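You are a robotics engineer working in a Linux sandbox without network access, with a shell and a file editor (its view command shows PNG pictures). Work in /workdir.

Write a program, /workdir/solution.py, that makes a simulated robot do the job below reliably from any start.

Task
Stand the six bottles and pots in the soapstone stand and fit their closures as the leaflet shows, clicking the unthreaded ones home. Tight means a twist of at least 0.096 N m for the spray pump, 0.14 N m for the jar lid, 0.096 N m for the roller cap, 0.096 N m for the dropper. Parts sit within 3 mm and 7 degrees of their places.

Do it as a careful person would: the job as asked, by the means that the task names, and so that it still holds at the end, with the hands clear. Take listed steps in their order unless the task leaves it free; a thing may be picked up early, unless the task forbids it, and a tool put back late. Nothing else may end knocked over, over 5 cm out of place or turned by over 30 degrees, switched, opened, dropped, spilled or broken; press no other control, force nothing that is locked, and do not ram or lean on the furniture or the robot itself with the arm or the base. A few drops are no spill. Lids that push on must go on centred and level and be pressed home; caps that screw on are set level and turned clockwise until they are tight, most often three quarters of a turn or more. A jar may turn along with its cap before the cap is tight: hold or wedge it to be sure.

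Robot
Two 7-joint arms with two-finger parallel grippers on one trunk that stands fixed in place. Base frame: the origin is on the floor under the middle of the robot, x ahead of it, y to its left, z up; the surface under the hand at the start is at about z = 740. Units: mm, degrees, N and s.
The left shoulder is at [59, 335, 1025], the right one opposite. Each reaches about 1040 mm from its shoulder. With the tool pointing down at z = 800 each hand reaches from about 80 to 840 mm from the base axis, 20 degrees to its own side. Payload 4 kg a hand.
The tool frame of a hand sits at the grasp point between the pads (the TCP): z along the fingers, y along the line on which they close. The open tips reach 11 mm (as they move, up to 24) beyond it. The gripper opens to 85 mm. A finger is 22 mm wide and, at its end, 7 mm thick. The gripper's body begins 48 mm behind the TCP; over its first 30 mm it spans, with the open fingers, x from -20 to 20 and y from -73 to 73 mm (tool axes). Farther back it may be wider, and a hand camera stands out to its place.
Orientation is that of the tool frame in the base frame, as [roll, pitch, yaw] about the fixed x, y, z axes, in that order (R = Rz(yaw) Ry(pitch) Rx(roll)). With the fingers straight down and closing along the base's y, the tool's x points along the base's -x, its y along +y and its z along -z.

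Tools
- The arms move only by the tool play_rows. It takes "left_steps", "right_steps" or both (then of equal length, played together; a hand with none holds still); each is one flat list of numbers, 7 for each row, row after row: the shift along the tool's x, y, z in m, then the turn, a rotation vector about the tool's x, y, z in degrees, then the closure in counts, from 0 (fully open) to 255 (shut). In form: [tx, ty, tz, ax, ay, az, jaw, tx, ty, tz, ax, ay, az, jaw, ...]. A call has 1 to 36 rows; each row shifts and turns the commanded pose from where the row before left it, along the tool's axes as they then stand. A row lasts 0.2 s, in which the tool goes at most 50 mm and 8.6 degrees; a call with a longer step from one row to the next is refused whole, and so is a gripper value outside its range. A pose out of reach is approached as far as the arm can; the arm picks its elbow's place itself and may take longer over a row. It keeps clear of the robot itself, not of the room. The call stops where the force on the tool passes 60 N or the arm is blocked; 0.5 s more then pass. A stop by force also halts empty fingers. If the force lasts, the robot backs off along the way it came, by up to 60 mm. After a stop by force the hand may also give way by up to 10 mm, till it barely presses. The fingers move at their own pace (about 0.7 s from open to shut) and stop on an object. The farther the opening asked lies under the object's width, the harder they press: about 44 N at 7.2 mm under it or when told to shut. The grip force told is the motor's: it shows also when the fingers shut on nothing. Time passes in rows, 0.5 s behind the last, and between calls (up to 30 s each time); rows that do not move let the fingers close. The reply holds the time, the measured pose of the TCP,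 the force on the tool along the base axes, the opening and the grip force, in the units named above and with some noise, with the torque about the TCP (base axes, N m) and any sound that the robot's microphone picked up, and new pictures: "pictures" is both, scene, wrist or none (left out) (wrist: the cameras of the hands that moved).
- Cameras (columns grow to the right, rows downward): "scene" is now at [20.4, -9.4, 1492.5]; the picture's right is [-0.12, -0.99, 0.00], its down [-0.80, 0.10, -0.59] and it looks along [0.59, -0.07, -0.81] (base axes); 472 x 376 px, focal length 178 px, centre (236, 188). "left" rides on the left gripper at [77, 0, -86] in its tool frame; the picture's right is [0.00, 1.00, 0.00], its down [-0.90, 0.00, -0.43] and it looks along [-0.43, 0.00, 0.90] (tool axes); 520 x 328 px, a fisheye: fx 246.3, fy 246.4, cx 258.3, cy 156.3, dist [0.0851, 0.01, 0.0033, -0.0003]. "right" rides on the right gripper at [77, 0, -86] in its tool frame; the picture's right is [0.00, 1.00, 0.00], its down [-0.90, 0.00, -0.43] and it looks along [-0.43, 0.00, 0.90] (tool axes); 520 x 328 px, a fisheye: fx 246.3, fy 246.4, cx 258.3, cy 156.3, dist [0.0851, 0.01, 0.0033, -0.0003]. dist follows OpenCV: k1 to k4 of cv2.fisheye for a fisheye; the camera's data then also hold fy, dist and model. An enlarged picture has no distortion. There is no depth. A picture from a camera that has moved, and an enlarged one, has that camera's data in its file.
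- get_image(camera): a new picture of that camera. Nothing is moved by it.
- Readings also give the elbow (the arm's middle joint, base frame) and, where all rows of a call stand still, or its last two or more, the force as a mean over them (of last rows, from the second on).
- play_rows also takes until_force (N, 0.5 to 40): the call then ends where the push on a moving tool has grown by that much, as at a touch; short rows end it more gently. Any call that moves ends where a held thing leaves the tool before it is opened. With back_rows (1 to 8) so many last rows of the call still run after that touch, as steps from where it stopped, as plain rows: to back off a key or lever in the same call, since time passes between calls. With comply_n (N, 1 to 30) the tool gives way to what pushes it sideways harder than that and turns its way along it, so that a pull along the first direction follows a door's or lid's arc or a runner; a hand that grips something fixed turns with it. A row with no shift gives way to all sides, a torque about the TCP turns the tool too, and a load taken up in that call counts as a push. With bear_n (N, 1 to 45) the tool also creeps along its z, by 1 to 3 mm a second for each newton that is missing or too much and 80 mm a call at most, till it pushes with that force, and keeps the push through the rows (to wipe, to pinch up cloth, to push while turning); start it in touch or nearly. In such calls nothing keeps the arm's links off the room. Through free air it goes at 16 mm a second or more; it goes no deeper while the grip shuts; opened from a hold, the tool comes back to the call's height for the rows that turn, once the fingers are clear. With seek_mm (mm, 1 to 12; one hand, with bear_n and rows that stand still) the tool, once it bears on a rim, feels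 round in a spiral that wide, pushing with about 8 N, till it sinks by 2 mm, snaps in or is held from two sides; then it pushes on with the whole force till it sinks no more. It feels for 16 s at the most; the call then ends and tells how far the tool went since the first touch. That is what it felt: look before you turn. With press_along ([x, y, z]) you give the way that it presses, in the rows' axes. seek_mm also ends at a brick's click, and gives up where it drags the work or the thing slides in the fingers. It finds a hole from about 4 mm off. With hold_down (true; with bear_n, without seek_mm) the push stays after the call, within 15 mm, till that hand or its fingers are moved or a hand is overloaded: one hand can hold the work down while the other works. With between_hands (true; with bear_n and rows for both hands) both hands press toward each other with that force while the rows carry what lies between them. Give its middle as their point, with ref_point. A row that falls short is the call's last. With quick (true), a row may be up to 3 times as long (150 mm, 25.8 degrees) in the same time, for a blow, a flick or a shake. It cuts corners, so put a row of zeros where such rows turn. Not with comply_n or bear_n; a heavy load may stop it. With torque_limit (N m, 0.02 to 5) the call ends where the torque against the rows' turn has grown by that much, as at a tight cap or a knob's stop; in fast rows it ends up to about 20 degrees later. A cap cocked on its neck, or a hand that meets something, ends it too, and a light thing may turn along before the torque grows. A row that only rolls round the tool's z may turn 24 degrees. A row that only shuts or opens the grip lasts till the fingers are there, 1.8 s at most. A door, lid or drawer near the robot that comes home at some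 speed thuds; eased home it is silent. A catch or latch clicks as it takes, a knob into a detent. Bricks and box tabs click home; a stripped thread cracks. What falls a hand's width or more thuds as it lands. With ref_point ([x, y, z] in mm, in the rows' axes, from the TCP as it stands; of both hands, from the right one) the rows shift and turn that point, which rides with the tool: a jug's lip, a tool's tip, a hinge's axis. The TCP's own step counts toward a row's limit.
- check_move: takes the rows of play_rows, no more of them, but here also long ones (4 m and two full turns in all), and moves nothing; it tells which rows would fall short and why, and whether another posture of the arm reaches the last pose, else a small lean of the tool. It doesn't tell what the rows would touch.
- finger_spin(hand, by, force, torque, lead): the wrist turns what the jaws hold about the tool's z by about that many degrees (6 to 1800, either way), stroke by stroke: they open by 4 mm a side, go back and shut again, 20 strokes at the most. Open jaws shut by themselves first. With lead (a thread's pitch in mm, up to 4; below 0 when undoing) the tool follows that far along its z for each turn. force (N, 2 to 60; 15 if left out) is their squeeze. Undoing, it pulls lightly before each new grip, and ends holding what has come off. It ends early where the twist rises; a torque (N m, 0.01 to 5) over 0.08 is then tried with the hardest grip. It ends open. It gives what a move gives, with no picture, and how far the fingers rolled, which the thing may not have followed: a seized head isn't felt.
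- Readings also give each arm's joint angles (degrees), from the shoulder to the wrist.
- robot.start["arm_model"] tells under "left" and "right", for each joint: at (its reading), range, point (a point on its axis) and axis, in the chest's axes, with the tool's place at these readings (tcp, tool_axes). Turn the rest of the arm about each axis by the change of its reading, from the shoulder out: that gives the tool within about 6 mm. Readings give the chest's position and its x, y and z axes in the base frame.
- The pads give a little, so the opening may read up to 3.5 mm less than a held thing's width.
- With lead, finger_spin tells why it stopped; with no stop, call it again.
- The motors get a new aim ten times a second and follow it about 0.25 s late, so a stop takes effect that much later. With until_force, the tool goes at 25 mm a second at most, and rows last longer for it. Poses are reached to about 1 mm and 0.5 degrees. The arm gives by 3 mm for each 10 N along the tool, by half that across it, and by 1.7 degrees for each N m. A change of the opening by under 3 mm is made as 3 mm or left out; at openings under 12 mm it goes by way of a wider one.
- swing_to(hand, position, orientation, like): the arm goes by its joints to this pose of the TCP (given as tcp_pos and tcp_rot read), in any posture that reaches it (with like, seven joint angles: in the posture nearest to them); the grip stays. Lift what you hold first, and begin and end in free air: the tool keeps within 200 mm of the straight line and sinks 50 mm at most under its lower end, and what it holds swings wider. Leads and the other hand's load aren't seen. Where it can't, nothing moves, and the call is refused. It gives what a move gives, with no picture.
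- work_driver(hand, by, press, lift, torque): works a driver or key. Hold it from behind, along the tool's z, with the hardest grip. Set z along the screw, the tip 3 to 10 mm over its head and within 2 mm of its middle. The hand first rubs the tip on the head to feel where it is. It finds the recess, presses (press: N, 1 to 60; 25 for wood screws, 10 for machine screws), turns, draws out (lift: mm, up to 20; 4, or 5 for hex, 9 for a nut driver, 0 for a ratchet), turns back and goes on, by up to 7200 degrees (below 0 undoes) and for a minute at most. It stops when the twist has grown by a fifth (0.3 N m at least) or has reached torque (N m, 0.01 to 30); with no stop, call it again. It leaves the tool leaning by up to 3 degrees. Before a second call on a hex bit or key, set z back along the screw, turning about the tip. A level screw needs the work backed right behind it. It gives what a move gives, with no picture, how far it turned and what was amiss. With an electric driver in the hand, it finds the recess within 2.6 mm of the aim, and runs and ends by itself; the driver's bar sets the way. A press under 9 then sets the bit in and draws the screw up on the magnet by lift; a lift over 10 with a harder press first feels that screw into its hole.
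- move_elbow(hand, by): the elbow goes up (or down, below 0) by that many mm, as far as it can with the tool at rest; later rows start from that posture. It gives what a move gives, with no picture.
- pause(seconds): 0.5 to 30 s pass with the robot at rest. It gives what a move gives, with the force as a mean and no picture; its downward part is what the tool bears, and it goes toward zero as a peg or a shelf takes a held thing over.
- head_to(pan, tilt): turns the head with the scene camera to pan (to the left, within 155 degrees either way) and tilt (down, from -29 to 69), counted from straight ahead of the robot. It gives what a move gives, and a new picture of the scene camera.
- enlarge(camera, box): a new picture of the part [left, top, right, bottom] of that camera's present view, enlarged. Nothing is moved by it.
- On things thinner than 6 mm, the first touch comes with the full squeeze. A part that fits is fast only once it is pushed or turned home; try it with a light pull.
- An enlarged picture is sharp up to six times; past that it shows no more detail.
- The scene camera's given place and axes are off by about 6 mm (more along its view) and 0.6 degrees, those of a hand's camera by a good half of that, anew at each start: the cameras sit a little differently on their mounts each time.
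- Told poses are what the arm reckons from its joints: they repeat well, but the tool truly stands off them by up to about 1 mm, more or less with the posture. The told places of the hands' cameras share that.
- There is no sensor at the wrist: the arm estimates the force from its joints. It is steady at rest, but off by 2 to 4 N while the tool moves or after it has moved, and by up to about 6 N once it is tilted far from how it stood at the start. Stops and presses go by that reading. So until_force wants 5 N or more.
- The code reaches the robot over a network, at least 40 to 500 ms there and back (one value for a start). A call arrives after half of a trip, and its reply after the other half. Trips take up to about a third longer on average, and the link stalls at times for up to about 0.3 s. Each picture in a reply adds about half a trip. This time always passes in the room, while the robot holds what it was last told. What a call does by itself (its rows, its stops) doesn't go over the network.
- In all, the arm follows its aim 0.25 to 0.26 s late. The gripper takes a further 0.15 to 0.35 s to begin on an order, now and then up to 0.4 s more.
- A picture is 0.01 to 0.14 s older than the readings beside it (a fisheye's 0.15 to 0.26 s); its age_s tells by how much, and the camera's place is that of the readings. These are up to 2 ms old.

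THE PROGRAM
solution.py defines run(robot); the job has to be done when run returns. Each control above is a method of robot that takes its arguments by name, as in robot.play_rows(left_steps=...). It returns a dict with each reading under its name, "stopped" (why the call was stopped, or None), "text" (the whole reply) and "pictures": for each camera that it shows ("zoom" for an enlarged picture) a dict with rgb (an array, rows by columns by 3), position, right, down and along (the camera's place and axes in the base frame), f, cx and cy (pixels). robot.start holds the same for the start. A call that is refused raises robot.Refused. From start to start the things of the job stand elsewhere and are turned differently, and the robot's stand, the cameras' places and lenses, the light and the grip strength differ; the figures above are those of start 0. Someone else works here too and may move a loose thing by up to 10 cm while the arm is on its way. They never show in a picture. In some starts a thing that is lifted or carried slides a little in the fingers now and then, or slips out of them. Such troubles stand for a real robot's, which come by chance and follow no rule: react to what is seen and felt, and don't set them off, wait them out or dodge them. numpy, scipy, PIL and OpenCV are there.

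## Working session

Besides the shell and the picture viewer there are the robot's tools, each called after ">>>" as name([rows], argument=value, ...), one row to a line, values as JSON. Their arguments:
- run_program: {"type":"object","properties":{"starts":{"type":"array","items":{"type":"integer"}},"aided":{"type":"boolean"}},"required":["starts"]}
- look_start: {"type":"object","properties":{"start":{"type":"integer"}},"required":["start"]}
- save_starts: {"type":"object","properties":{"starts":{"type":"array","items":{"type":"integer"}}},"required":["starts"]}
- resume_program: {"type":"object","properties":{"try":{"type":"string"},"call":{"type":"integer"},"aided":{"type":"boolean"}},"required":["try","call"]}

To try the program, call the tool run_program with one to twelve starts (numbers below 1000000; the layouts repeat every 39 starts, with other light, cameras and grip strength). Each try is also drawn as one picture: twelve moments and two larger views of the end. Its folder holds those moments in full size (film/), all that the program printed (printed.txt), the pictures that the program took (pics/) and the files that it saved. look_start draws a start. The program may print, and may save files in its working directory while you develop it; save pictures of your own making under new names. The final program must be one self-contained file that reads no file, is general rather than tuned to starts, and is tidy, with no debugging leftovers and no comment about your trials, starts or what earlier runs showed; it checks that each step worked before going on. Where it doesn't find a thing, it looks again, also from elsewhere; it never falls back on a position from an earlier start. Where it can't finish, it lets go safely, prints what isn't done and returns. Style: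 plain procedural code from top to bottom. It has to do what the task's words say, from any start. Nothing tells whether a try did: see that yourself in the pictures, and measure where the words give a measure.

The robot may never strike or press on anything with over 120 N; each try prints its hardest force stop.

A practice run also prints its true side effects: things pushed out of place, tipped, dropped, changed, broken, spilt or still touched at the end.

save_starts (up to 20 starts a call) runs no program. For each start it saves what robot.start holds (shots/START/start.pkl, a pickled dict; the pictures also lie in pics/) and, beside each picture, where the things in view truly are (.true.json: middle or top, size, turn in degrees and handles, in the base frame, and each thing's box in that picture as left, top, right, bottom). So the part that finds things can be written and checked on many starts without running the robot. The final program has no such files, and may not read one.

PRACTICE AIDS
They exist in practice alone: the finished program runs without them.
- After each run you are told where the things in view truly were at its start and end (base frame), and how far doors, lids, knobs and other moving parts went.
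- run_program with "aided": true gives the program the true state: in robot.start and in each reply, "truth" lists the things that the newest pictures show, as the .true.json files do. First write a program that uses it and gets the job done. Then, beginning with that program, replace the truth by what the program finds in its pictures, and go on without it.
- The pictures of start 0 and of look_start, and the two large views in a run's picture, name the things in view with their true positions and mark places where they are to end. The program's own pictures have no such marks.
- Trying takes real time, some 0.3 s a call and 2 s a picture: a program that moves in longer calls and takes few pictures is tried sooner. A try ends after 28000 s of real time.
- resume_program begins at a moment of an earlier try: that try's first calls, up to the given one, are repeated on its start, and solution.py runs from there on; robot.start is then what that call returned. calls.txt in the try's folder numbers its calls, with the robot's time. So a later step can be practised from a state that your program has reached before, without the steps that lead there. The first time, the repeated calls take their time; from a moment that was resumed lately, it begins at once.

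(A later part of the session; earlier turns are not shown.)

>>> run_program(starts=[116,102,79,84,85,87,89,91,92,94,95,96])

```text
start 116: the program ran to its end; ended at 3768 s after 2529 calls; force stops 0; side effects: none; picture: runs/027_start116/film.png
truly, at the start (base frame, mm): soapstone stand middle [633.0, -62.0, 751.0], turned -90.0 degrees; rose water bottle middle [877.0, 160.0, 761.0], turned 73.0 degrees; roller bottle middle [488.0, 333.0, 776.0], turned 72.0 degrees; almond oil bottle middle [699.0, -393.0, 784.0], turned 124.0 degrees; cream jar middle [691.0, 364.0, 767.0], turned 17.0 degrees; kohl pot middle [795.0, -344.0, 770.0], turned 96.0 degrees; powder shaker middle [585.0, -473.0, 781.0], turned 84.0 degrees; inner disc middle [606.0, 217.0, 757.0], turned -25.0 degrees; spray pump middle [724.0, 216.0, 762.0], turned -41.0 degrees; spray nozzle middle [799.0, 282.0, 757.0], turned -173.0 degrees; spray cap middle [765.0, -140.0, 753.0], turned -112.0 degrees; jar lid middle [743.0, -41.0, 752.0], turned -83.0 degrees; roller ball insert middle [531.0, 236.0, 758.0], turned 32.0 degrees; roller cap middle [545.0, 153.0, 762.0], turned 112.0 degrees; dropper middle [726.0, -474.0, 763.0], turned -15.0 degrees; sifter middle [469.0, -370.0, 747.0], turned 22.0 degrees
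truly, at the end (base frame, mm): soapstone stand middle [633.0, -62.0, 751.0], turned -90.0 degrees; rose water bottle middle [924.0, 159.0, 761.0], turned 81.0 degrees; roller bottle middle [670.0, -62.0, 786.0], turned -91.0 degrees; almond oil bottle middle [671.0, -144.0, 784.0], turned -89.0 degrees; cream jar middle [602.0, 20.0, 767.0], turned 4.0 degrees; kohl pot middle [602.0, -62.0, 770.0], turned -90.0 degrees; powder shaker middle [602.0, -144.0, 781.0], turned -90.0 degrees; inner disc middle [602.0, 21.0, 787.0], turned -65.0 degrees; spray pump middle [724.0, 216.0, 762.0], turned -41.0 degrees; spray nozzle middle [799.0, 282.0, 757.0], turned -173.0 degrees; spray cap middle [765.0, -140.0, 753.0], turned -112.0 degrees; jar lid middle [602.0, 20.0, 787.0], turned -139.0 degrees; roller ball insert middle [670.0, -62.0, 826.0], turned 82.0 degrees; roller cap middle [670.0, -62.0, 826.0], turned -166.0 degrees; dropper middle [671.0, -144.0, 804.0], turned -92.0 degrees; sifter middle [602.0, -144.0, 813.0], turned 67.0 degrees
not done: ['rose water bottle', 'spray pump', 'spray nozzle', 'spray cap'] 648 423

start 102: the program ran to its end; ended at 3430 s after 2028 calls; force stops 0; side effects: none; picture: runs/027_start102/film.png
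truly, at the start (base frame, mm): soapstone stand middle [572.0, -2.0, 751.0], turned 171.0 degrees; rose water bottle middle [618.0, 210.0, 793.0], turned 151.0 degrees; roller bottle middle [407.0, 380.0, 753.0], turned 108.0 degrees; almond oil bottle middle [555.0, -236.0, 784.0], turned 43.0 degrees; cream jar middle [555.0, 277.0, 767.0], turned 92.0 degrees; kohl pot middle [705.0, -235.0, 770.0], turned 74.0 degrees; powder shaker middle [471.0, -396.0, 781.0], turned -53.0 degrees; inner disc middle [728.0, 252.0, 757.0], turned 78.0 degrees; spray pump middle [675.0, 311.0, 762.0], turned 135.0 degrees; spray nozzle middle [670.0, 415.0, 757.0], turned 68.0 degrees; spray cap middle [563.0, 165.0, 763.0], turned 70.0 degrees; jar lid middle [702.0, 128.0, 757.0], turned 178.0 degrees; roller ball insert middle [441.0, 267.0, 748.0], turned 140.0 degrees; roller cap middle [520.0, 405.0, 762.0], turned -103.0 degrees; dropper middle [647.0, -421.0, 763.0], turned -139.0 degrees; sifter middle [487.0, -464.0, 751.0], turned 62.0 degrees
truly, at the end (base frame, mm): soapstone stand middle [572.0, -2.0, 751.0], turned 171.0 degrees; rose water bottle middle [647.0, -53.0, 793.0], turned 171.0 degrees; roller bottle middle [566.0, -39.0, 786.0], turned 169.0 degrees; almond oil bottle middle [485.0, -26.0, 784.0], turned 172.0 degrees; cream jar middle [658.0, 15.0, 767.0], turned -7.0 degrees; kohl pot middle [577.0, 28.0, 770.0], turned 171.0 degrees; powder shaker middle [496.0, 42.0, 781.0], turned 171.0 degrees; inner disc middle [657.0, 14.0, 787.0], turned 57.0 degrees; spray pump middle [647.0, -53.0, 808.0], turned 143.0 degrees; spray nozzle middle [647.0, -53.0, 855.0], turned -15.0 degrees; spray cap middle [647.0, -53.0, 853.0], turned 78.0 degrees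; jar lid middle [658.0, 15.0, 787.0], turned 144.0 degrees; roller ball insert middle [566.0, -39.0, 826.0], turned 72.0 degrees; roller cap middle [566.0, -39.0, 826.0], turned -132.0 degrees; dropper middle [485.0, -26.0, 804.0], turned -62.0 degrees; shaker cap middle [496.0, 42.0, 814.0], turned -64.0 degrees
not done: [] 398 388

start 79: the program ran to its end; ended at 3788 s after 2277 calls; force stops 0; side effects: none; picture: runs/027_start79/film.png
truly, at the start (base frame, mm): soapstone stand middle [589.0, -124.0, 751.0], turned -91.0 degrees; rose water bottle middle [819.0, 129.0, 760.0], turned 72.0 degrees; roller bottle middle [441.0, 295.0, 776.0], turned 134.0 degrees; almond oil bottle middle [695.0, -530.0, 784.0], turned 150.0 degrees; cream jar middle [578.0, 296.0, 767.0], turned 115.0 degrees; kohl pot middle [784.0, -377.0, 763.0], turned -31.0 degrees; powder shaker middle [487.0, -586.0, 769.0], turned 146.0 degrees; inner disc middle [655.0, 169.0, 757.0], turned -167.0 degrees; spray pump middle [700.0, 277.0, 762.0], turned -103.0 degrees; spray nozzle middle [555.0, 157.0, 757.0], turned -104.0 degrees; spray cap middle [716.0, -80.0, 753.0], turned 8.0 degrees; jar lid middle [709.0, 71.0, 762.0], turned 122.0 degrees; roller ball insert middle [508.0, 300.0, 758.0], turned 15.0 degrees; roller cap middle [366.0, 213.0, 752.0], turned 176.0 degrees; dropper middle [592.0, -537.0, 763.0], turned -37.0 degrees; sifter middle [453.0, -483.0, 752.0], turned 83.0 degrees
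truly, at the end (base frame, mm): soapstone stand middle [589.0, -124.0, 751.0], turned -91.0 degrees; rose water bottle middle [868.0, 133.0, 760.0], turned 69.0 degrees; roller bottle middle [626.0, -125.0, 786.0], turned -92.0 degrees; almond oil bottle middle [624.0, -208.0, 784.0], turned -90.0 degrees; cream jar middle [560.0, -42.0, 767.0], turned 91.0 degrees; kohl pot middle [559.0, -124.0, 770.0], turned -92.0 degrees; powder shaker middle [557.0, -206.0, 781.0], turned -91.0 degrees; inner disc middle [561.0, -42.0, 787.0], turned -163.0 degrees; spray pump middle [700.0, 277.0, 762.0], turned -103.0 degrees; spray nozzle middle [555.0, 157.0, 757.0], turned -104.0 degrees; spray cap middle [716.0, -80.0, 753.0], turned 8.0 degrees; jar lid middle [560.0, -42.0, 787.0], turned 4.0 degrees; roller ball insert middle [626.0, -125.0, 826.0], turned 99.0 degrees; roller cap middle [626.0, -125.0, 826.0], turned -12.0 degrees; dropper middle [624.0, -208.0, 804.0], turned -80.0 degrees; shaker cap middle [557.0, -206.0, 814.0], turned -158.0 degrees
not done: ['rose water bottle', 'spray pump', 'spray nozzle', 'spray cap'] 566 604

start 84: the program ran to its end; ended at 2698 s after 1420 calls; force stops 0; side effects: none; picture: runs/027_start84/film.png
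truly, at the start (base frame, mm): soapstone stand middle [651.0, -124.0, 751.0], turned 177.0 degrees; rose water bottle middle [864.0, 270.0, 758.0], turned 92.0 degrees; roller bottle middle [492.0, 386.0, 776.0], turned -64.0 degrees; almond oil bottle middle [738.0, -497.0, 784.0], turned -155.0 degrees; cream jar middle [695.0, 388.0, 764.0], turned 153.0 degrees; kohl pot middle [644.0, -316.0, 770.0], turned -11.0 degrees; powder shaker middle [615.0, -554.0, 766.0], turned -166.0 degrees; inner disc middle [612.0, 336.0, 757.0], turned -153.0 degrees; spray pump middle [611.0, 269.0, 762.0], turned -82.0 degrees; spray nozzle middle [788.0, 219.0, 757.0], turned -73.0 degrees; spray cap middle [701.0, 136.0, 763.0], turned 135.0 degrees; jar lid middle [773.0, 49.0, 752.0], turned 176.0 degrees; roller ball insert middle [485.0, 240.0, 748.0], turned -141.0 degrees; roller cap middle [559.0, 211.0, 762.0], turned 95.0 degrees; dropper middle [683.0, -504.0, 761.0], turned -103.0 degrees; sifter middle [505.0, -444.0, 752.0], turned 118.0 degrees
truly, at the end (base frame, mm): soapstone stand middle [651.0, -124.0, 751.0], turned 177.0 degrees; rose water bottle middle [732.0, -165.0, 793.0], turned 177.0 degrees; roller bottle middle [649.0, -161.0, 786.0], turned 177.0 degrees; almond oil bottle middle [567.0, -157.0, 784.0], turned 179.0 degrees; cream jar middle [735.0, -98.0, 767.0], turned 179.0 degrees; kohl pot middle [653.0, -93.0, 770.0], turned 177.0 degrees; powder shaker middle [571.0, -89.0, 781.0], turned 177.0 degrees; inner disc middle [735.0, -98.0, 787.0], turned -154.0 degrees; spray pump middle [732.0, -165.0, 808.0], turned 117.0 degrees; spray nozzle middle [732.0, -165.0, 855.0], turned 164.0 degrees; spray cap middle [732.0, -165.0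, 853.0], turned 117.0 degrees; jar lid middle [735.0, -98.0, 787.0], turned 56.0 degrees; roller ball insert middle [649.0, -161.0, 826.0], turned 158.0 degrees; roller cap middle [649.0, -161.0, 826.0], turned 73.0 degrees; dropper middle [567.0, -157.0, 804.0], turned -113.0 degrees; sifter middle [571.0, -89.0, 813.0], turned -95.0 degrees
not done: [] 222 368

start 85: the program ran to its end; ended at 2626 s after 1347 calls; force stops 0; side effects: none; picture: runs/027_start85/film.png
truly, at the start (base frame, mm): soapstone stand middle [577.0, -106.0, 751.0], turned -88.0 degrees; rose water bottle middle [827.0, 275.0, 758.0], turned 11.0 degrees; roller bottle middle [420.0, 175.0, 776.0], turned -1.0 degrees; almond oil bottle middle [593.0, -455.0, 784.0], turned 76.0 degrees; cream jar middle [600.0, 311.0, 767.0], turned 31.0 degrees; kohl pot middle [651.0, -354.0, 770.0], turned 75.0 degrees; powder shaker middle [480.0, -541.0, 781.0], turned -12.0 degrees; inner disc middle [570.0, 236.0, 757.0], turned 136.0 degrees; spray pump middle [701.0, 287.0, 762.0], turned -15.0 degrees; spray nozzle middle [740.0, 181.0, 757.0], turned -55.0 degrees; spray cap middle [693.0, -189.0, 753.0], turned 136.0 degrees; jar lid middle [587.0, 86.0, 762.0], turned 163.0 degrees; roller ball insert middle [510.0, 141.0, 758.0], turned -121.0 degrees; roller cap middle [468.0, 116.0, 762.0], turned -15.0 degrees; dropper middle [570.0, -504.0, 763.0], turned 87.0 degrees; sifter middle [421.0, -441.0, 747.0], turned 146.0 degrees
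truly, at the end (base frame, mm): soapstone stand middle [577.0, -106.0, 751.0], turned -88.0 degrees; rose water bottle middle [611.0, -22.0, 793.0], turned -87.0 degrees; roller bottle middle [614.0, -104.0, 786.0], turned -89.0 degrees; almond oil bottle middle [617.0, -187.0, 784.0], turned -87.0 degrees; cream jar middle [543.0, -25.0, 767.0], turned -86.0 degrees; kohl pot middle [546.0, -107.0, 770.0], turned -88.0 degrees; powder shaker middle [550.0, -189.0, 781.0], turned -88.0 degrees; inner disc middle [543.0, -26.0, 787.0], turned 80.0 degrees; spray pump middle [611.0, -22.0, 808.0], turned 63.0 degrees; spray nozzle middle [611.0, -22.0, 855.0], turned -146.0 degrees; spray cap middle [611.0, -22.0, 853.0], turned 152.0 degrees; jar lid middle [543.0, -25.0, 787.0], turned 107.0 degrees; roller ball insert middle [614.0, -104.0, 826.0], turned -63.0 degrees; roller cap middle [614.0, -104.0, 826.0], turned 108.0 degrees; dropper middle [617.0, -187.0, 804.0], turned -88.0 degrees; sifter middle [550.0, -189.0, 813.0], turned 118.0 degrees
not done: [] 202 381

start 87: the program ran to its end; ended at 2554 s after 1356 calls; force stops 0; side effects: none; picture: runs/027_start87/film.png
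truly, at the start (base frame, mm): soapstone stand middle [557.0, -79.0, 751.0], turned -24.0 degrees; rose water bottle middle [732.0, 347.0, 793.0], turned 35.0 degrees; roller bottle middle [565.0, 156.0, 786.0], turned -111.0 degrees; almond oil bottle middle [698.0, -426.0, 784.0], turned 8.0 degrees; cream jar middle [663.0, 328.0, 767.0], turned -90.0 degrees; kohl pot middle [661.0, -293.0, 770.0], turned -177.0 degrees; powder shaker middle [542.0, -489.0, 781.0], turned 121.0 degrees; inner disc middle [670.0, 207.0, 757.0], turned -54.0 degrees; spray pump middle [607.0, 290.0, 762.0], turned 53.0 degrees; spray nozzle middle [617.0, 221.0, 757.0], turned 157.0 degrees; spray cap middle [769.0, 70.0, 753.0], turned 173.0 degrees; jar lid middle [761.0, 23.0, 752.0], turned -36.0 degrees; roller ball insert middle [495.0, 206.0, 748.0], turned -58.0 degrees; roller cap middle [494.0, 339.0, 752.0], turned 70.0 degrees; dropper middle [770.0, -502.0, 762.0], turned -90.0 degrees; sifter middle [485.0, -386.0, 747.0], turned 97.0 degrees
truly, at the end (base frame, mm): soapstone stand middle [557.0, -79.0, 751.0], turned -24.0 degrees; rose water bottle middle [498.0, -12.0, 793.0], turned -22.0 degrees; roller bottle middle [573.0, -45.0, 786.0], turned -26.0 degrees; almond oil bottle middle [647.0, -79.0, 784.0], turned -23.0 degrees; cream jar middle [470.0, -74.0, 767.0], turned 158.0 degrees; kohl pot middle [545.0, -107.0, 770.0], turned -24.0 degrees; powder shaker middle [620.0, -140.0, 781.0], turned -24.0 degrees; inner disc middle [470.0, -74.0, 787.0], turned -105.0 degrees; spray pump middle [498.0, -12.0, 808.0], turned 112.0 degrees; spray nozzle middle [498.0, -12.0, 855.0], turned 117.0 degrees; spray cap middle [498.0, -12.0, 853.0], turned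 -49.0 degrees; jar lid middle [470.0, -74.0, 787.0], turned -164.0 degrees; roller ball insert middle [573.0, -45.0, 826.0], turned 73.0 degrees; roller cap middle [573.0, -45.0, 826.0], turned 18.0 degrees; dropper middle [647.0, -79.0, 804.0], turned -136.0 degrees; sifter middle [620.0, -140.0, 813.0], turned 59.0 degrees
not done: [] 258 337

start 89: the program ran to its end; ended at 3370 s after 1576 calls; force stops 0; side effects: none; picture: runs/027_start89/film.png
truly, at the start (base frame, mm): soapstone stand middle [518.0, -144.0, 751.0], turned -159.0 degrees; rose water bottle middle [711.0, 314.0, 793.0], turned 79.0 degrees; roller bottle middle [446.0, 270.0, 776.0], turned 120.0 degrees; almond oil bottle middle [728.0, -594.0, 756.0], turned 86.0 degrees; cream jar middle [558.0, 113.0, 767.0], turned 27.0 degrees; kohl pot middle [733.0, -372.0, 770.0], turned -5.0 degrees; powder shaker middle [411.0, -418.0, 761.0], turned 0.0 degrees; inner disc middle [581.0, 279.0, 757.0], turned 139.0 degrees; spray pump middle [685.0, 258.0, 762.0], turned -1.0 degrees; spray nozzle middle [772.0, 141.0, 747.0], turned -71.0 degrees; spray cap middle [629.0, 86.0, 763.0], turned 124.0 degrees; jar lid middle [715.0, -68.0, 752.0], turned -100.0 degrees; roller ball insert middle [435.0, 89.0, 748.0], turned 156.0 degrees; roller cap middle [425.0, 157.0, 752.0], turned 161.0 degrees; dropper middle [674.0, -501.0, 762.0], turned 0.0 degrees; sifter middle [432.0, -526.0, 747.0], turned 78.0 degrees
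truly, at the end (base frame, mm): soapstone stand middle [519.0, -144.0, 751.0], turned -159.0 degrees; rose water bottle middle [608.0, -150.0, 793.0], turned -159.0 degrees; roller bottle middle [532.0, -179.0, 786.0], turned -160.0 degrees; almond oil bottle middle [455.0, -207.0, 784.0], turned -159.0 degrees; cream jar middle [584.0, -86.0, 767.0], turned 22.0 degrees; kohl pot middle [508.0, -115.0, 770.0], turned -159.0 degrees; powder shaker middle [431.0, -144.0, 781.0], turned -159.0 degrees; inner disc middle [584.0, -86.0, 787.0], turned 61.0 degrees; spray pump middle [608.0, -150.0, 808.0], turned 81.0 degrees; spray nozzle middle [608.0, -150.0, 855.0], turned -141.0 degrees; spray cap middle [608.0, -150.0, 853.0], turned -5.0 degrees; jar lid middle [584.0, -86.0, 787.0], turned -168.0 degrees; roller ball insert middle [532.0, -179.0, 826.0], turned -41.0 degrees; roller cap middle [532.0, -179.0, 826.0], turned -54.0 degrees; dropper middle [455.0, -207.0, 804.0], turned -17.0 degrees; sifter middle [431.0, -144.0, 813.0], turned 99.0 degrees
not done: [] 276 449

start 91: the program ran to its end; ended at 2587 s after 1367 calls; force stops 0; side effects: none; picture: runs/027_start91/film.png
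truly, at the start (base frame, mm): soapstone stand middle [531.0, -105.0, 751.0], turned 105.0 degrees; rose water bottle middle [696.0, 186.0, 793.0], turned -139.0 degrees; roller bottle middle [432.0, 256.0, 776.0], turned 93.0 degrees; almond oil bottle middle [818.0, -493.0, 756.0], turned -2.0 degrees; cream jar middle [647.0, 335.0, 765.0], turned -154.0 degrees; kohl pot middle [596.0, -404.0, 770.0], turned 0.0 degrees; powder shaker middle [507.0, -440.0, 781.0], turned -4.0 degrees; inner disc middle [608.0, 206.0, 757.0], turned -156.0 degrees; spray pump middle [766.0, 310.0, 752.0], turned 139.0 degrees; spray nozzle middle [748.0, 187.0, 757.0], turned 17.0 degrees; spray cap middle [748.0, 21.0, 753.0], turned 157.0 degrees; jar lid middle [594.0, 108.0, 762.0], turned 66.0 degrees; roller ball insert middle [537.0, 226.0, 758.0], turned -59.0 degrees; roller cap middle [503.0, 315.0, 762.0], turned 38.0 degrees; dropper middle [634.0, -460.0, 762.0], turned -147.0 degrees; sifter middle [431.0, -498.0, 747.0], turned 62.0 degrees
truly, at the end (base frame, mm): soapstone stand middle [531.0, -105.0, 751.0], turned 105.0 degrees; rose water bottle middle [517.0, -195.0, 793.0], turned 105.0 degrees; roller bottle middle [496.0, -115.0, 786.0], turned 104.0 degrees; almond oil bottle middle [475.0, -36.0, 784.0], turned 105.0 degrees; cream jar middle [583.0, -177.0, 767.0], turned 107.0 degrees; kohl pot middle [562.0, -98.0, 770.0], turned 104.0 degrees; powder shaker middle [540.0, -17.0, 781.0], turned 105.0 degrees; inner disc middle [583.0, -177.0, 787.0], turned 139.0 degrees; spray pump middle [517.0, -195.0, 808.0], turned 134.0 degrees; spray cap middle [517.0, -195.0, 853.0], turned -174.0 degrees; jar lid middle [583.0, -177.0, 787.0], turned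 39.0 degrees; roller ball insert middle [496.0, -115.0, 826.0], turned 67.0 degrees; roller cap middle [496.0, -115.0, 826.0], turned -152.0 degrees; dropper middle [475.0, -36.0, 804.0], turned 162.0 degrees; shaker cap middle [540.0, -17.0, 814.0], turned 53.0 degrees; kohl stopper middle [562.0, -98.0, 789.0], turned -33.0 degrees
not done: [] 229 386

start 92: the program ran to its end; ended at 3472 s after 2189 calls; force stops 0; side effects: none; picture: runs/027_start92/film.png
truly, at the start (base frame, mm): soapstone stand middle [593.0, -130.0, 751.0], turned -91.0 degrees; rose water bottle middle [729.0, 262.0, 793.0], turned -46.0 degrees; roller bottle middle [491.0, 318.0, 786.0], turned -35.0 degrees; almond oil bottle middle [555.0, -476.0, 784.0], turned 179.0 degrees; cream jar middle [586.0, 294.0, 767.0], turned -125.0 degrees; kohl pot middle [616.0, -343.0, 770.0], turned -45.0 degrees; powder shaker middle [436.0, -413.0, 771.0], turned -91.0 degrees; inner disc middle [605.0, 191.0, 757.0], turned -117.0 degrees; spray pump middle [717.0, 205.0, 800.0], turned -90.0 degrees; spray nozzle middle [680.0, 166.0, 757.0], turned -54.0 degrees; spray cap middle [698.0, 25.0, 753.0], turned -2.0 degrees; jar lid middle [736.0, -136.0, 752.0], turned 175.0 degrees; roller ball insert middle [441.0, 225.0, 748.0], turned -35.0 degrees; roller cap middle [441.0, 98.0, 752.0], turned 103.0 degrees; dropper middle [695.0, -539.0, 763.0], turned 163.0 degrees; sifter middle [491.0, -417.0, 757.0], turned 5.0 degrees
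truly, at the end (base frame, mm): soapstone stand middle [593.0, -130.0, 751.0], turned -91.0 degrees; rose water bottle middle [631.0, -49.0, 793.0], turned -91.0 degrees; roller bottle middle [630.0, -131.0, 786.0], turned -90.0 degrees; almond oil bottle middle [629.0, -213.0, 784.0], turned -91.0 degrees; cream jar middle [563.0, -47.0, 767.0], turned -89.0 degrees; kohl pot middle [563.0, -129.0, 770.0], turned -90.0 degrees; powder shaker middle [562.0, -211.0, 781.0], turned -91.0 degrees; inner disc middle [563.0, -47.0, 787.0], turned -122.0 degrees; spray pump middle [717.0, 205.0, 800.0], turned -90.0 degrees; spray nozzle middle [680.0, 166.0, 757.0], turned -54.0 degrees; spray cap middle [698.0, 25.0, 753.0], turned -2.0 degrees; jar lid middle [563.0, -47.0, 787.0], turned 68.0 degrees; roller ball insert middle [630.0, -131.0, 826.0], turned 99.0 degrees; roller cap middle [630.0, -131.0, 826.0], turned -91.0 degrees; dropper middle [629.0, -213.0, 804.0], turned -84.0 degrees; sifter middle [562.0, -211.0, 813.0], turned 49.0 degrees
not done: ['spray pump', 'spray nozzle', 'spray cap'] 694 400

start 94: the program ran to its end; ended at 2843 s after 1381 calls; force stops 0; side effects: none; picture: runs/027_start94/film.png
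truly, at the start (base frame, mm): soapstone stand middle [513.0, -128.0, 751.0], turned -15.0 degrees; rose water bottle middle [672.0, 145.0, 793.0], turned 109.0 degrees; roller bottle middle [442.0, 190.0, 776.0], turned -95.0 degrees; almond oil bottle middle [804.0, -586.0, 756.0], turned -94.0 degrees; cream jar middle [708.0, 261.0, 767.0], turned 156.0 degrees; kohl pot middle [659.0, -422.0, 770.0], turned 21.0 degrees; powder shaker middle [484.0, -520.0, 781.0], turned -40.0 degrees; inner disc middle [767.0, 144.0, 755.0], turned -124.0 degrees; spray pump middle [573.0, 367.0, 753.0], turned 103.0 degrees; spray nozzle middle [747.0, 342.0, 747.0], turned 179.0 degrees; spray cap middle [607.0, 65.0, 763.0], turned -174.0 degrees; jar lid middle [727.0, -21.0, 752.0], turned 84.0 degrees; roller ball insert middle [514.0, 340.0, 749.0], turned 145.0 degrees; roller cap middle [546.0, 138.0, 762.0], turned 164.0 degrees; dropper middle [686.0, -472.0, 762.0], turned 120.0 degrees; sifter middle [424.0, -445.0, 747.0], turned -39.0 degrees
truly, at the end (base frame, mm): soapstone stand middle [513.0, -128.0, 751.0], turned -15.0 degrees; rose water bottle middle [444.0, -71.0, 793.0], turned -14.0 degrees; roller bottle middle [522.0, -92.0, 786.0], turned -16.0 degrees; almond oil bottle middle [602.0, -113.0, 784.0], turned -15.0 degrees; cream jar middle [426.0, -137.0, 767.0], turned 76.0 degrees; kohl pot middle [505.0, -157.0, 770.0], turned -16.0 degrees; powder shaker middle [585.0, -178.0, 781.0], turned -14.0 degrees; inner disc middle [426.0, -137.0, 787.0], turned -97.0 degrees; spray pump middle [444.0, -71.0, 808.0], turned 162.0 degrees; spray nozzle middle [444.0, -71.0, 855.0], turned 60.0 degrees; spray cap middle [444.0, -71.0, 853.0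], turned 124.0 degrees; jar lid middle [426.0, -137.0, 787.0], turned 26.0 degrees; roller ball insert middle [522.0, -92.0, 826.0], turned 64.0 degrees; roller cap middle [522.0, -92.0, 826.0], turned 86.0 degrees; dropper middle [602.0, -113.0, 804.0], turned -140.0 degrees; sifter middle [585.0, -178.0, 813.0], turned 7.0 degrees
not done: [] 228 445

start 95: the program ran to its end; ended at 2603 s after 1456 calls; force stops 0; side effects: none; picture: runs/027_start95/film.png
truly, at the start (base frame, mm): soapstone stand middle [579.0, -102.0, 751.0], turned -88.0 degrees; rose water bottle middle [743.0, 292.0, 793.0], turned -15.0 degrees; roller bottle middle [439.0, 270.0, 776.0], turned -14.0 degrees; almond oil bottle middle [565.0, -447.0, 784.0], turned 114.0 degrees; cream jar middle [769.0, 206.0, 765.0], turned -18.0 degrees; kohl pot middle [632.0, -413.0, 770.0], turned 46.0 degrees; powder shaker middle [415.0, -438.0, 771.0], turned -118.0 degrees; inner disc middle [681.0, 321.0, 757.0], turned 17.0 degrees; spray pump middle [753.0, 140.0, 762.0], turned -16.0 degrees; spray nozzle middle [648.0, 224.0, 757.0], turned 92.0 degrees; spray cap middle [693.0, -196.0, 753.0], turned -175.0 degrees; jar lid middle [705.0, -98.0, 752.0], turned -108.0 degrees; roller ball insert middle [508.0, 341.0, 748.0], turned 147.0 degrees; roller cap middle [500.0, 89.0, 762.0], turned 90.0 degrees; dropper middle [649.0, -467.0, 762.0], turned -35.0 degrees; sifter middle [535.0, -556.0, 754.0], turned 105.0 degrees
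truly, at the end (base frame, mm): soapstone stand middle [579.0, -102.0, 751.0], turned -88.0 degrees; rose water bottle middle [614.0, -19.0, 793.0], turned -88.0 degrees; roller bottle middle [617.0, -101.0, 786.0], turned -90.0 degrees; almond oil bottle middle [619.0, -184.0, 784.0], turned -86.0 degrees; cream jar middle [546.0, -21.0, 767.0], turned -86.0 degrees; kohl pot middle [548.0, -103.0, 770.0], turned -88.0 degrees; powder shaker middle [551.0, -186.0, 781.0], turned -88.0 degrees; inner disc middle [546.0, -21.0, 787.0], turned -39.0 degrees; spray pump middle [614.0, -19.0, 808.0], turned 78.0 degrees; spray nozzle middle [614.0, -19.0, 855.0], turned 79.0 degrees; spray cap middle [614.0, -19.0, 853.0], turned 157.0 degrees; jar lid middle [546.0, -21.0, 787.0], turned -164.0 degrees; roller ball insert middle [617.0, -101.0, 826.0], turned 167.0 degrees; roller cap middle [617.0, -101.0, 826.0], turned -119.0 degrees; dropper middle [619.0, -184.0, 804.0], turned -136.0 degrees; sifter middle [551.0, -186.0, 813.0], turned 100.0 degrees
not done: [] 381 494

start 96: the program ran to its end; ended at 8703 s after 6151 calls; force stops 0; side effects: none; picture: runs/027_start96/film.png
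truly, at the start (base frame, mm): soapstone stand middle [626.0, -108.0, 751.0], turned -90.0 degrees; rose water bottle middle [671.0, 385.0, 758.0], turned -171.0 degrees; roller bottle middle [475.0, 105.0, 753.0], turned 95.0 degrees; almond oil bottle middle [685.0, -450.0, 784.0], turned 165.0 degrees; cream jar middle [674.0, 251.0, 767.0], turned 86.0 degrees; kohl pot middle [691.0, -359.0, 770.0], turned -33.0 degrees; powder shaker middle [570.0, -462.0, 781.0], turned -18.0 degrees; inner disc middle [684.0, 177.0, 757.0], turned -13.0 degrees; spray pump middle [732.0, 120.0, 762.0], turned -68.0 degrees; spray nozzle middle [603.0, 306.0, 757.0], turned 166.0 degrees; spray cap middle [738.0, 34.0, 753.0], turned 156.0 degrees; jar lid middle [761.0, -36.0, 752.0], turned -12.0 degrees; roller ball insert middle [445.0, 182.0, 748.0], turned -77.0 degrees; roller cap middle [580.0, 127.0, 762.0], turned 116.0 degrees; dropper middle [761.0, -554.0, 763.0], turned 145.0 degrees; sifter middle [483.0, -478.0, 747.0], turned 28.0 degrees
truly, at the end (base frame, mm): soapstone stand middle [626.0, -108.0, 751.0], turned -90.0 degrees; rose water bottle middle [702.0, -27.0, 781.0], turned -92.0 degrees; roller bottle middle [663.0, -108.0, 786.0], turned -91.0 degrees; almond oil bottle middle [663.0, -190.0, 784.0], turned -89.0 degrees; cream jar middle [594.0, -27.0, 767.0], turned 90.0 degrees; kohl pot middle [595.0, -108.0, 770.0], turned -90.0 degrees; powder shaker middle [595.0, -190.0, 781.0], turned -90.0 degrees; inner disc middle [593.0, -26.0, 787.0], turned -12.0 degrees; spray pump middle [717.0, -27.0, 780.0], turned 87.0 degrees; spray nozzle middle [764.0, -29.0, 777.0], turned 87.0 degrees; jar lid middle [761.0, -36.0, 752.0], turned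 -12.0 degrees; roller ball insert middle [663.0, -108.0, 826.0], turned 174.0 degrees; roller cap middle [583.0, 115.0, 762.0], turned -152.0 degrees; dropper middle [663.0, -190.0, 804.0], turned -83.0 degrees; sifter middle [595.0, -190.0, 813.0], turned 148.0 degrees; shaker cap middle [595.0, -190.0, 814.0], turned -171.0 degrees
not done: ['spray cap', 'roller cap', 'dropper', 'jar lid', 'kohl stick'] 2899 440
```

```bash
cd /workdir && grep -n -E "plan|SETBACK|nudged|CHECKPOINT begin|ERROR|board|table" runs/027_start79/notes.txt | cut -c1-170 | head -70
```

```text
2:149 214s v66 CHECKPOINT begin almond oil bottle
5:162 261s v70 plan almond oil bottle r c1.6 w32 pl13 pick0 put0 tipz17 None
16:194 316s v76 CHECKPOINT begin roller bottle
19:207 338s v80 plan roller bottle l c2.2 w26 pl13 pick10 put10 tipz20 None
30:241 402s v86 CHECKPOINT begin rose water bottle
38:492 775s v195 plan rose water bottle None None
39:492 775s v195 plan rose water bottle nudge l [36. 26.  0.] lean 18
40:497 818s v195 nudged rose water bottle [36.41 26.45  0.  ] [37.4  28.03  0.55]
41:546 865s v219 board (0.93 4.69) (0.89 4.69) [ 0.14 -0.05  0.14] [ 0.01 -0.02  0.02]
44:561 890s v223 plan rose water bottle None None
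45:561 890s v223 plan rose water bottle nudge l [36. 26.  0.] lean 18
46:568 934s v223 nudged rose water bottle [36.41 26.45  0.  ] [36.92 27.07  1.35]
47:618 980s v247 board (0.93 4.88) (0.90 4.88) [ 0.09 -0.09  0.13] [ 0.   -0.01  0.01]
51:650 1054s v256 plan rose water bottle None l c17.6 w36 pl7 pick44 put42 tipz14
55:657 1074s v257 SETBACK rose water bottle the left hand did not get there: stopped in row 3 (left hand): the held thing left the tool; the commanded pose is now the mea
58:675 1111s v260 CHECKPOINT begin rose water bottle
68:1030 1573s v421 SETBACK rose water bottle the rose water bottle is nowhere to be seen
71:1040 1592s v424 CHECKPOINT begin rose water bottle
81:1397 2055s v585 SETBACK rose water bottle the rose water bottle is nowhere to be seen
84:1407 2074s v588 CHECKPOINT begin powder shaker
86:1419 2093s v592 plan powder shaker None r c7.7 w42 pl13 pick31 put40 tipz21
95:1453 2158s v599 plan powder shaker r c1.0 w42 pl13 pick0 put0 tipz15 None
106:1488 2215s v607 CHECKPOINT begin kohl pot
109:1500 2232s v611 plan kohl pot None r c4.9 w30 pl13 pick28 put50 tipz14
118:1533 2295s v618 plan kohl pot r c4.1 w30 pl13 pick0 put0 tipz16 None
129:1562 2358s v624 CHECKPOINT begin cream jar
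131:1576 2388s v628 plan cream jar l c4.8 w42 pl13 pick10 put10 tipz25 None
141:1606 2437s v634 CHECKPOINT begin roller ball insert
143:1618 2454s v638 plan roller ball insert None l c4.4 w17 pl13 pick5 put5 tipz12
151:1649 2512s v645 plan roller ball insert l c12.4 w17 pl13 pick60 put40 tipz8 None
175:1708 2614s v654 CHECKPOINT begin roller cap
177:1720 2630s v658 plan roller cap None l c9.9 w24 pl13 pick30 put60 tipz14
186:1760 2708s v665 plan roller cap l c2.5 w24 pl13 pick10 put10 tipz6 None
210:1829 2911s v674 CHECKPOINT begin dropper
212:1841 2927s v678 plan dropper r c11.4 w25 pl13 pick18 put75 tipz61 None
237:1907 3122s v688 CHECKPOINT begin inner disc
239:1922 3150s v692 plan inner disc l c5.8 w12 pl13 pick0 put0 tipz6 None
276:1987 3247s v701 CHECKPOINT begin jar lid
278:1999 3265s v705 plan jar lid l c0.8 w50 pl13 pick0 put0 tipz4 None
298:2055 3417s v714 CHECKPOINT begin kohl stick
300:2069 3436s v718 plan kohl stick None r c4.2 w14 pl13 pick3 put0 tipz32
308:2103 3495s v725 plan kohl stick l c11.9 w14 pl13 pick63 put30 tipz31 None
326:2144 3578s v732 CHECKPOINT begin sifter
328:2158 3605s v736 plan sifter None r c4.0 w34 pl13 pick6 put20 tipz6
336:2189 3657s v743 plan sifter r c4.8 w34 pl13 pick0 put0 tipz6 None
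358:2227 3711s v749 CHECKPOINT begin shaker cap
360:2239 3726s v753 plan shaker cap r c3.0 w42 pl13 pick7 put10 tipz6 None
```

View /workdir/runs/027_start79/film.png

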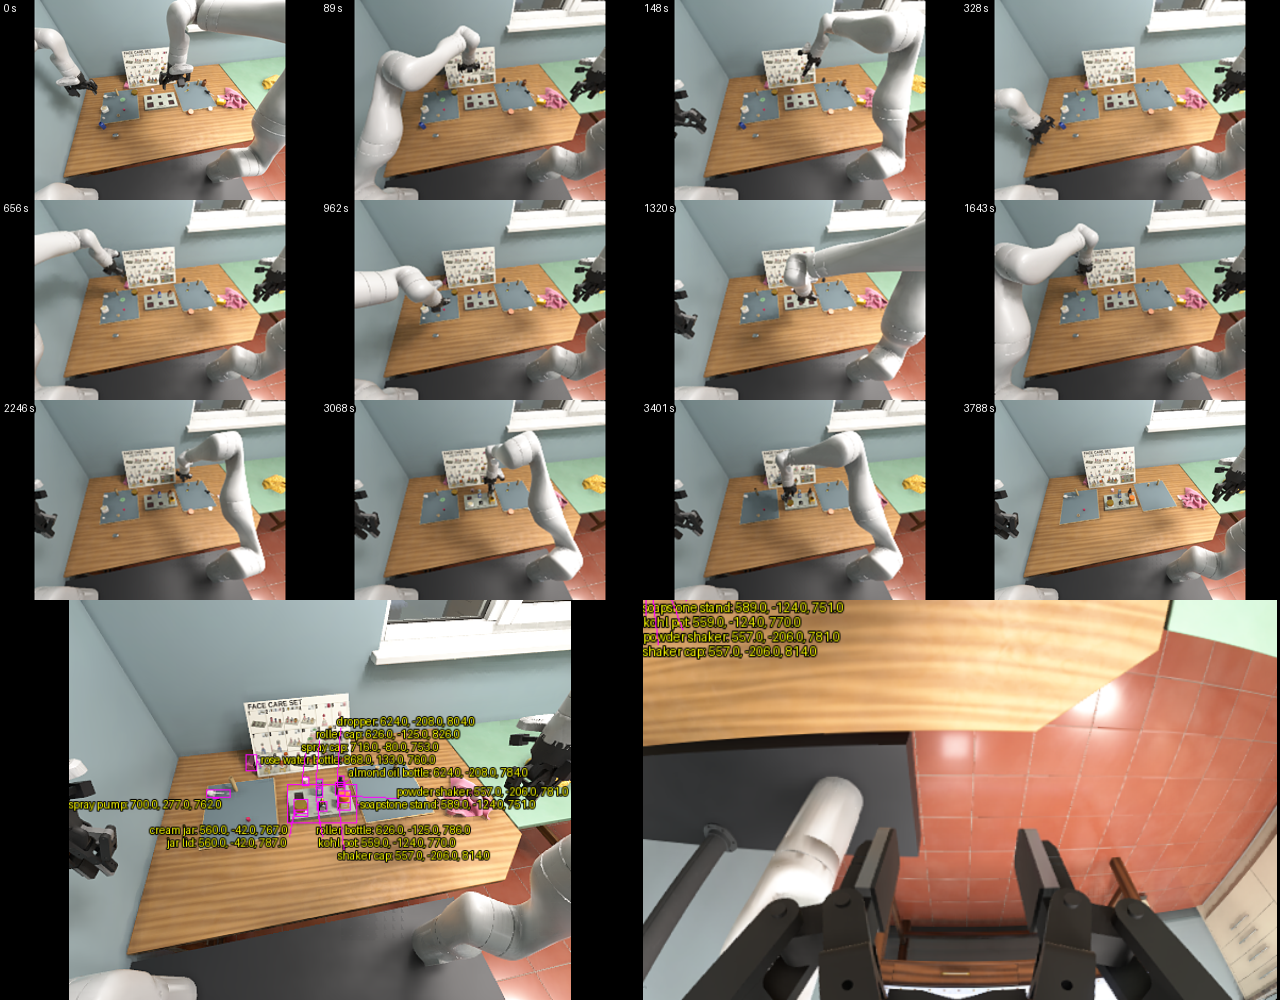

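```bash
cd /workdir && sed -n 30,70p runs/027_start79/notes.txt | cut -c1-210; echo; grep -n -E "plan|SETBACK|nudged|CHECKPOINT begin|ERROR|board|table|hunt|inspect" runs/027_start116/notes.txt | cut -c1-170 | sed -n 6,50p
```

```text
241 402s v86 CHECKPOINT begin rose water bottle
254 422s v90 inspect rose water bottle -0.18 <[ 473.5 -761.1  790. ] t121.8> (-0.38 -0.18)
269 446s v95 hunt rose water bottle None None (<[ 521.  -697.5  757.7] t85.9>)
282 489s v99 inspect rose water bottle -0.21 <[ 535.2 -613.8  758. ] t90.0> (-0.33 -0.21)
378 596s v145 hunt rose water bottle 35 <[ 444.3 -742.1  753.9] t58.4> ()
390 627s v149 inspect rose water bottle -0.19 <[ 481.9 -759.   757.9] t90.0> (-0.48 -0.19)
478 726s v191 hunt rose water bottle -35 <[778.4 140.9 768.3] t82.1> ()
492 775s v195 inspect rose water bottle 0.39 <[778.5 141.7 759.2] t87.7> (-0.18 0.39)
492 775s v195 plan rose water bottle None None
492 775s v195 plan rose water bottle nudge l [36. 26.  0.] lean 18
497 818s v195 nudged rose water bottle [36.41 26.45  0.  ] [37.4  28.03  0.55]
546 865s v219 board (0.93 4.69) (0.89 4.69) [ 0.14 -0.05  0.14] [ 0.01 -0.02  0.02]
546 865s v219 review drops rose water bottle
561 890s v223 inspect rose water bottle 0.43 <[807.1 149.5 761. ] t90.1> (0.42 0.43)
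561 890s v223 plan rose water bottle None None
561 890s v223 plan rose water bottle nudge l [36. 26.  0.] lean 18
568 934s v223 nudged rose water bottle [36.41 26.45  0.  ] [36.92 27.07  1.35]
618 980s v247 board (0.93 4.88) (0.90 4.88) [ 0.09 -0.09  0.13] [ 0.   -0.01  0.01]
618 980s v247 review drops rose water bottle
634 1015s v252 hunt rose water bottle None None (<[831.9 154.5 757.9] t90.0>)
650 1054s v256 inspect rose water bottle 0.30 <[832.2 154.9 761.2] t90.2> (0.30 0.30)
650 1054s v256 plan rose water bottle None l c17.6 w36 pl7 pick44 put42 tipz14
654 1068s v257 last look rose water bottle 0.37 [-0.2  -0.19 -0.05] [-0.   -0.14  0.03]
655 1071s v257 arrive [-0.37 -0.34  0.12] [-0.24 -0.19 -0.31]
656 1072s v257 grip rose water bottle 36.00 36.00 20.60 (-2.60 -1.30 -0.60)
657 1074s v257 SETBACK rose water bottle the left hand did not get there: stopped in row 3 (left hand): the held thing left the tool; the commanded pose is now the measured one
657 1074s v257 PRINT Setback: the left hand did not get there: stopped in row 3 (left hand): the held thing left the tool; the commanded pose is now the measured one.
675 1111s v260 stand 0.82 <[ 587.7 -125.   763. ] t0.0> <[ 588.4 -124.4  763. ] t0.0>
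675 1111s v260 CHECKPOINT begin rose water bottle
692 1138s v265 hunt rose water bottle None None ()
785 1237s v311 hunt rose water bottle 35 <[ 411.8 -744.8  758.2] t73.7> ()
797 1266s v315 inspect rose water bottle -0.10 <[ 447.2 -775.5  759. ] t87.4> (-0.39 -0.10)
883 1357s v357 hunt rose water bottle -35 None (<[ 555.  -598.1  757.9] t90.0> <[ 624.  -717.5  770.9] t96.9> <[ 433.  -738.1  753.6] t46.3> <[ 447.9 -717.5  826. ] t180.0> <[ 461.5 -610.9  775.9] t106.0> <[ 56
895 1396s v361 inspect rose water bottle -0.14 <[ 567.4 -637.2  757.8] t89.9> (-0.25 -0.14)
907 1414s v365 inspect rose water bottle -0.12 <[ 551.8 -696.3  749.6] t80.5> (-0.35 -0.12)
919 1430s v369 inspect rose water bottle -0.26 <[ 477.6 -758.3  758. ] t90.0> (-0.40 -0.26)
1018 1536s v417 hunt rose water bottle 0 <[ 433.2 -737.5  754.3] t46.2> ()
1030 1573s v421 inspect rose water bottle -0.20 <[ 470.5 -758.4  793.3] t126.0> (-0.42 -0.20)
1030 1573s v421 SETBACK rose water bottle the rose water bottle is nowhere to be seen
1030 1573s v421 PRINT Setback: the rose water bottle is nowhere to be seen.
1040 1592s v424 stand 0.82 <[ 588.  -124.9  763.2] t0.0> <[ 588.4 -124.4  763. ] t0.0>

18:230 359s v86 CHECKPOINT begin roller bottle
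19:243 383s v90 inspect roller bottle 0.62 <[487. 334. 741.] t0.1> (0.62 0.62)
21:243 383s v90 plan roller bottle l c1.5 w26 pl13 pick10 put10 tipz20 None
32:275 441s v96 CHECKPOINT begin rose water bottle
33:289 461s v100 inspect rose water bottle 0.33 <[835.5 174.4 763.3] t90.9> (0.33 0.33)
34:289 461s v100 plan rose water bottle None None
35:289 461s v100 plan rose water bottle nudge l [20.  0.  0.] lean 18
36:294 501s v100 nudged rose water bottle [20.  0.  0.] [20.74  0.38  0.72]
37:343 548s v124 board (0.69 5.10) (0.51 5.10) [-0.67  0.34  0.08] [-0.01 -0.   -0.08]
38:355 567s v128 inspect rose water bottle 0.41 <[849.4 172.8 763.5] t91.4> (0.41 0.41)
39:355 567s v128 plan rose water bottle None None
40:355 567s v128 plan rose water bottle nudge l [19. -6.  0.] lean 18
41:360 608s v128 nudged rose water bottle [19.02 -6.18  0.  ] [19.38 -6.83  1.96]
42:414 667s v152 board (0.65 5.09) (0.63 5.09) [-0.17  0.04  0.12] [-0.02 -0.01 -0.03]
44:429 696s v157 hunt rose water bottle None None (<[864.4 170.5 766. ] t95.4>)
45:441 717s v161 inspect rose water bottle 0.38 <[865.  170.  763.1] t91.2> (0.38 0.38)
46:441 717s v161 plan rose water bottle None None
47:441 717s v161 plan rose water bottle nudge l [19. -6.  0.] lean 18
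48:449 760s v161 nudged rose water bottle [19.02 -6.18  0.  ] [19.27 -6.49  0.36]
49:500 801s v185 board (0.69 5.09) (0.52 5.10) [-0.68  0.31  0.09] [-0.01 -0.   -0.06]
51:515 833s v190 hunt rose water bottle None None ()
52:611 921s v236 hunt rose water bottle 35 None (<[ 522.3 -711.8  790.6] t118.1> <[ 661.7 -648.1  756.5] t74.0> <[ 518.8 -566.2  777.8] t105.0> <[ 648.8 -640.2  756.9] t7
53:623 954s v240 inspect rose water bottle -0.16 <[ 479.4 -702.2  788.3] t118.1> (-0.27 -0.16)
54:636 972s v244 inspect rose water bottle -0.15 <[ 669.2 -665.   758.1] t90.0> (-0.42 -0.15)
55:648 989s v248 inspect rose water bottle -0.19 <[ 518.8 -562.4  791.6] t121.5> (-0.28 -0.19)
56:735 1072s v290 hunt rose water bottle -35 None (<[ 514.8 -567.8  789.7] t121.6> <[ 595.  -562.6  762. ] t79.0>)
57:748 1110s v294 inspect rose water bottle -0.15 <[ 618.1 -586.4  757.9] t90.0> (-0.30 -0.15)
58:846 1201s v342 hunt rose water bottle 0 None (<[ 592.3 -563.8  759.8] t75.6> <[ 591.8 -562.   761.6] t80.0> <[ 478.8 -698.8  788.3] t118.7> <[ 518.  -565.9  789.4] t11
59:859 1237s v346 inspect rose water bottle -0.15 <[ 593.4 -632.7  758. ] t90.0> (-0.25 -0.15)
60:871 1253s v350 inspect rose water bottle -0.15 <[ 617.7 -588.8  757.9] t89.9> (-0.31 -0.15)
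61:871 1253s v350 SETBACK rose water bottle the rose water bottle is nowhere to be seen
64:881 1271s v353 CHECKPOINT begin rose water bottle
65:897 1296s v358 hunt rose water bottle None None ()
66:992 1386s v404 hunt rose water bottle 35 None (<[ 661.6 -648.   756.9] t74.2> <[ 506.1 -693.4  819.1] t151.8> <[ 518.3 -566.9  779.2] t106.1> <[ 659.4 -661.1  776.6] t
67:1006 1418s v408 inspect rose water bottle -0.17 <[ 607.5 -704.8  758.2] t90.0> (-0.36 -0.17)
68:1021 1441s v412 inspect rose water bottle -0.20 <[ 473.9 -709.6  758. ] t90.0> (-0.29 -0.20)
69:1033 1456s v416 inspect rose water bottle -0.12 <[ 495.5 -619.1  754.6] t57.4> (-0.23 -0.12)
70:1119 1541s v458 hunt rose water bottle -35 None (<[ 510.6 -706.4  754.8] t47.8> <[ 524.9 -563.9  761. ] t93.9> <[ 595.  -562.9  762. ] t79.1>)
71:1131 1576s v462 inspect rose water bottle -0.16 <[ 544.6 -713.3  758.1] t90.0> (-0.50 -0.16)
72:1143 1594s v466 inspect rose water bottle -0.19 <[ 500.2 -613.5  755.8] t59.0> (-0.32 -0.19)
73:1155 1611s v470 inspect rose water bottle -0.12 <[ 618.1 -586.   758. ] t90.0> (-0.32 -0.12)
74:1254 1704s v518 hunt rose water bottle 0 None (<[ 592.6 -563.9  759.5] t75.3> <[ 592.5 -563.4  759.9] t76.2> <[ 518.2 -565.9  787.9] t118.1> <[ 608.2 -634.8  786.7] t1
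75:1268 1742s v522 inspect rose water bottle -0.16 <[ 617.7 -587.3  758.1] t90.0> (-0.33 -0.16)
76:1280 1759s v526 inspect rose water bottle -0.15 <[ 619.7 -586.6  755.5] t81.7> (-0.31 -0.15)
77:1294 1780s v530 inspect rose water bottle -0.18 <[ 517.  -551.6  758.1] t90.0> (-0.22 -0.18)
```

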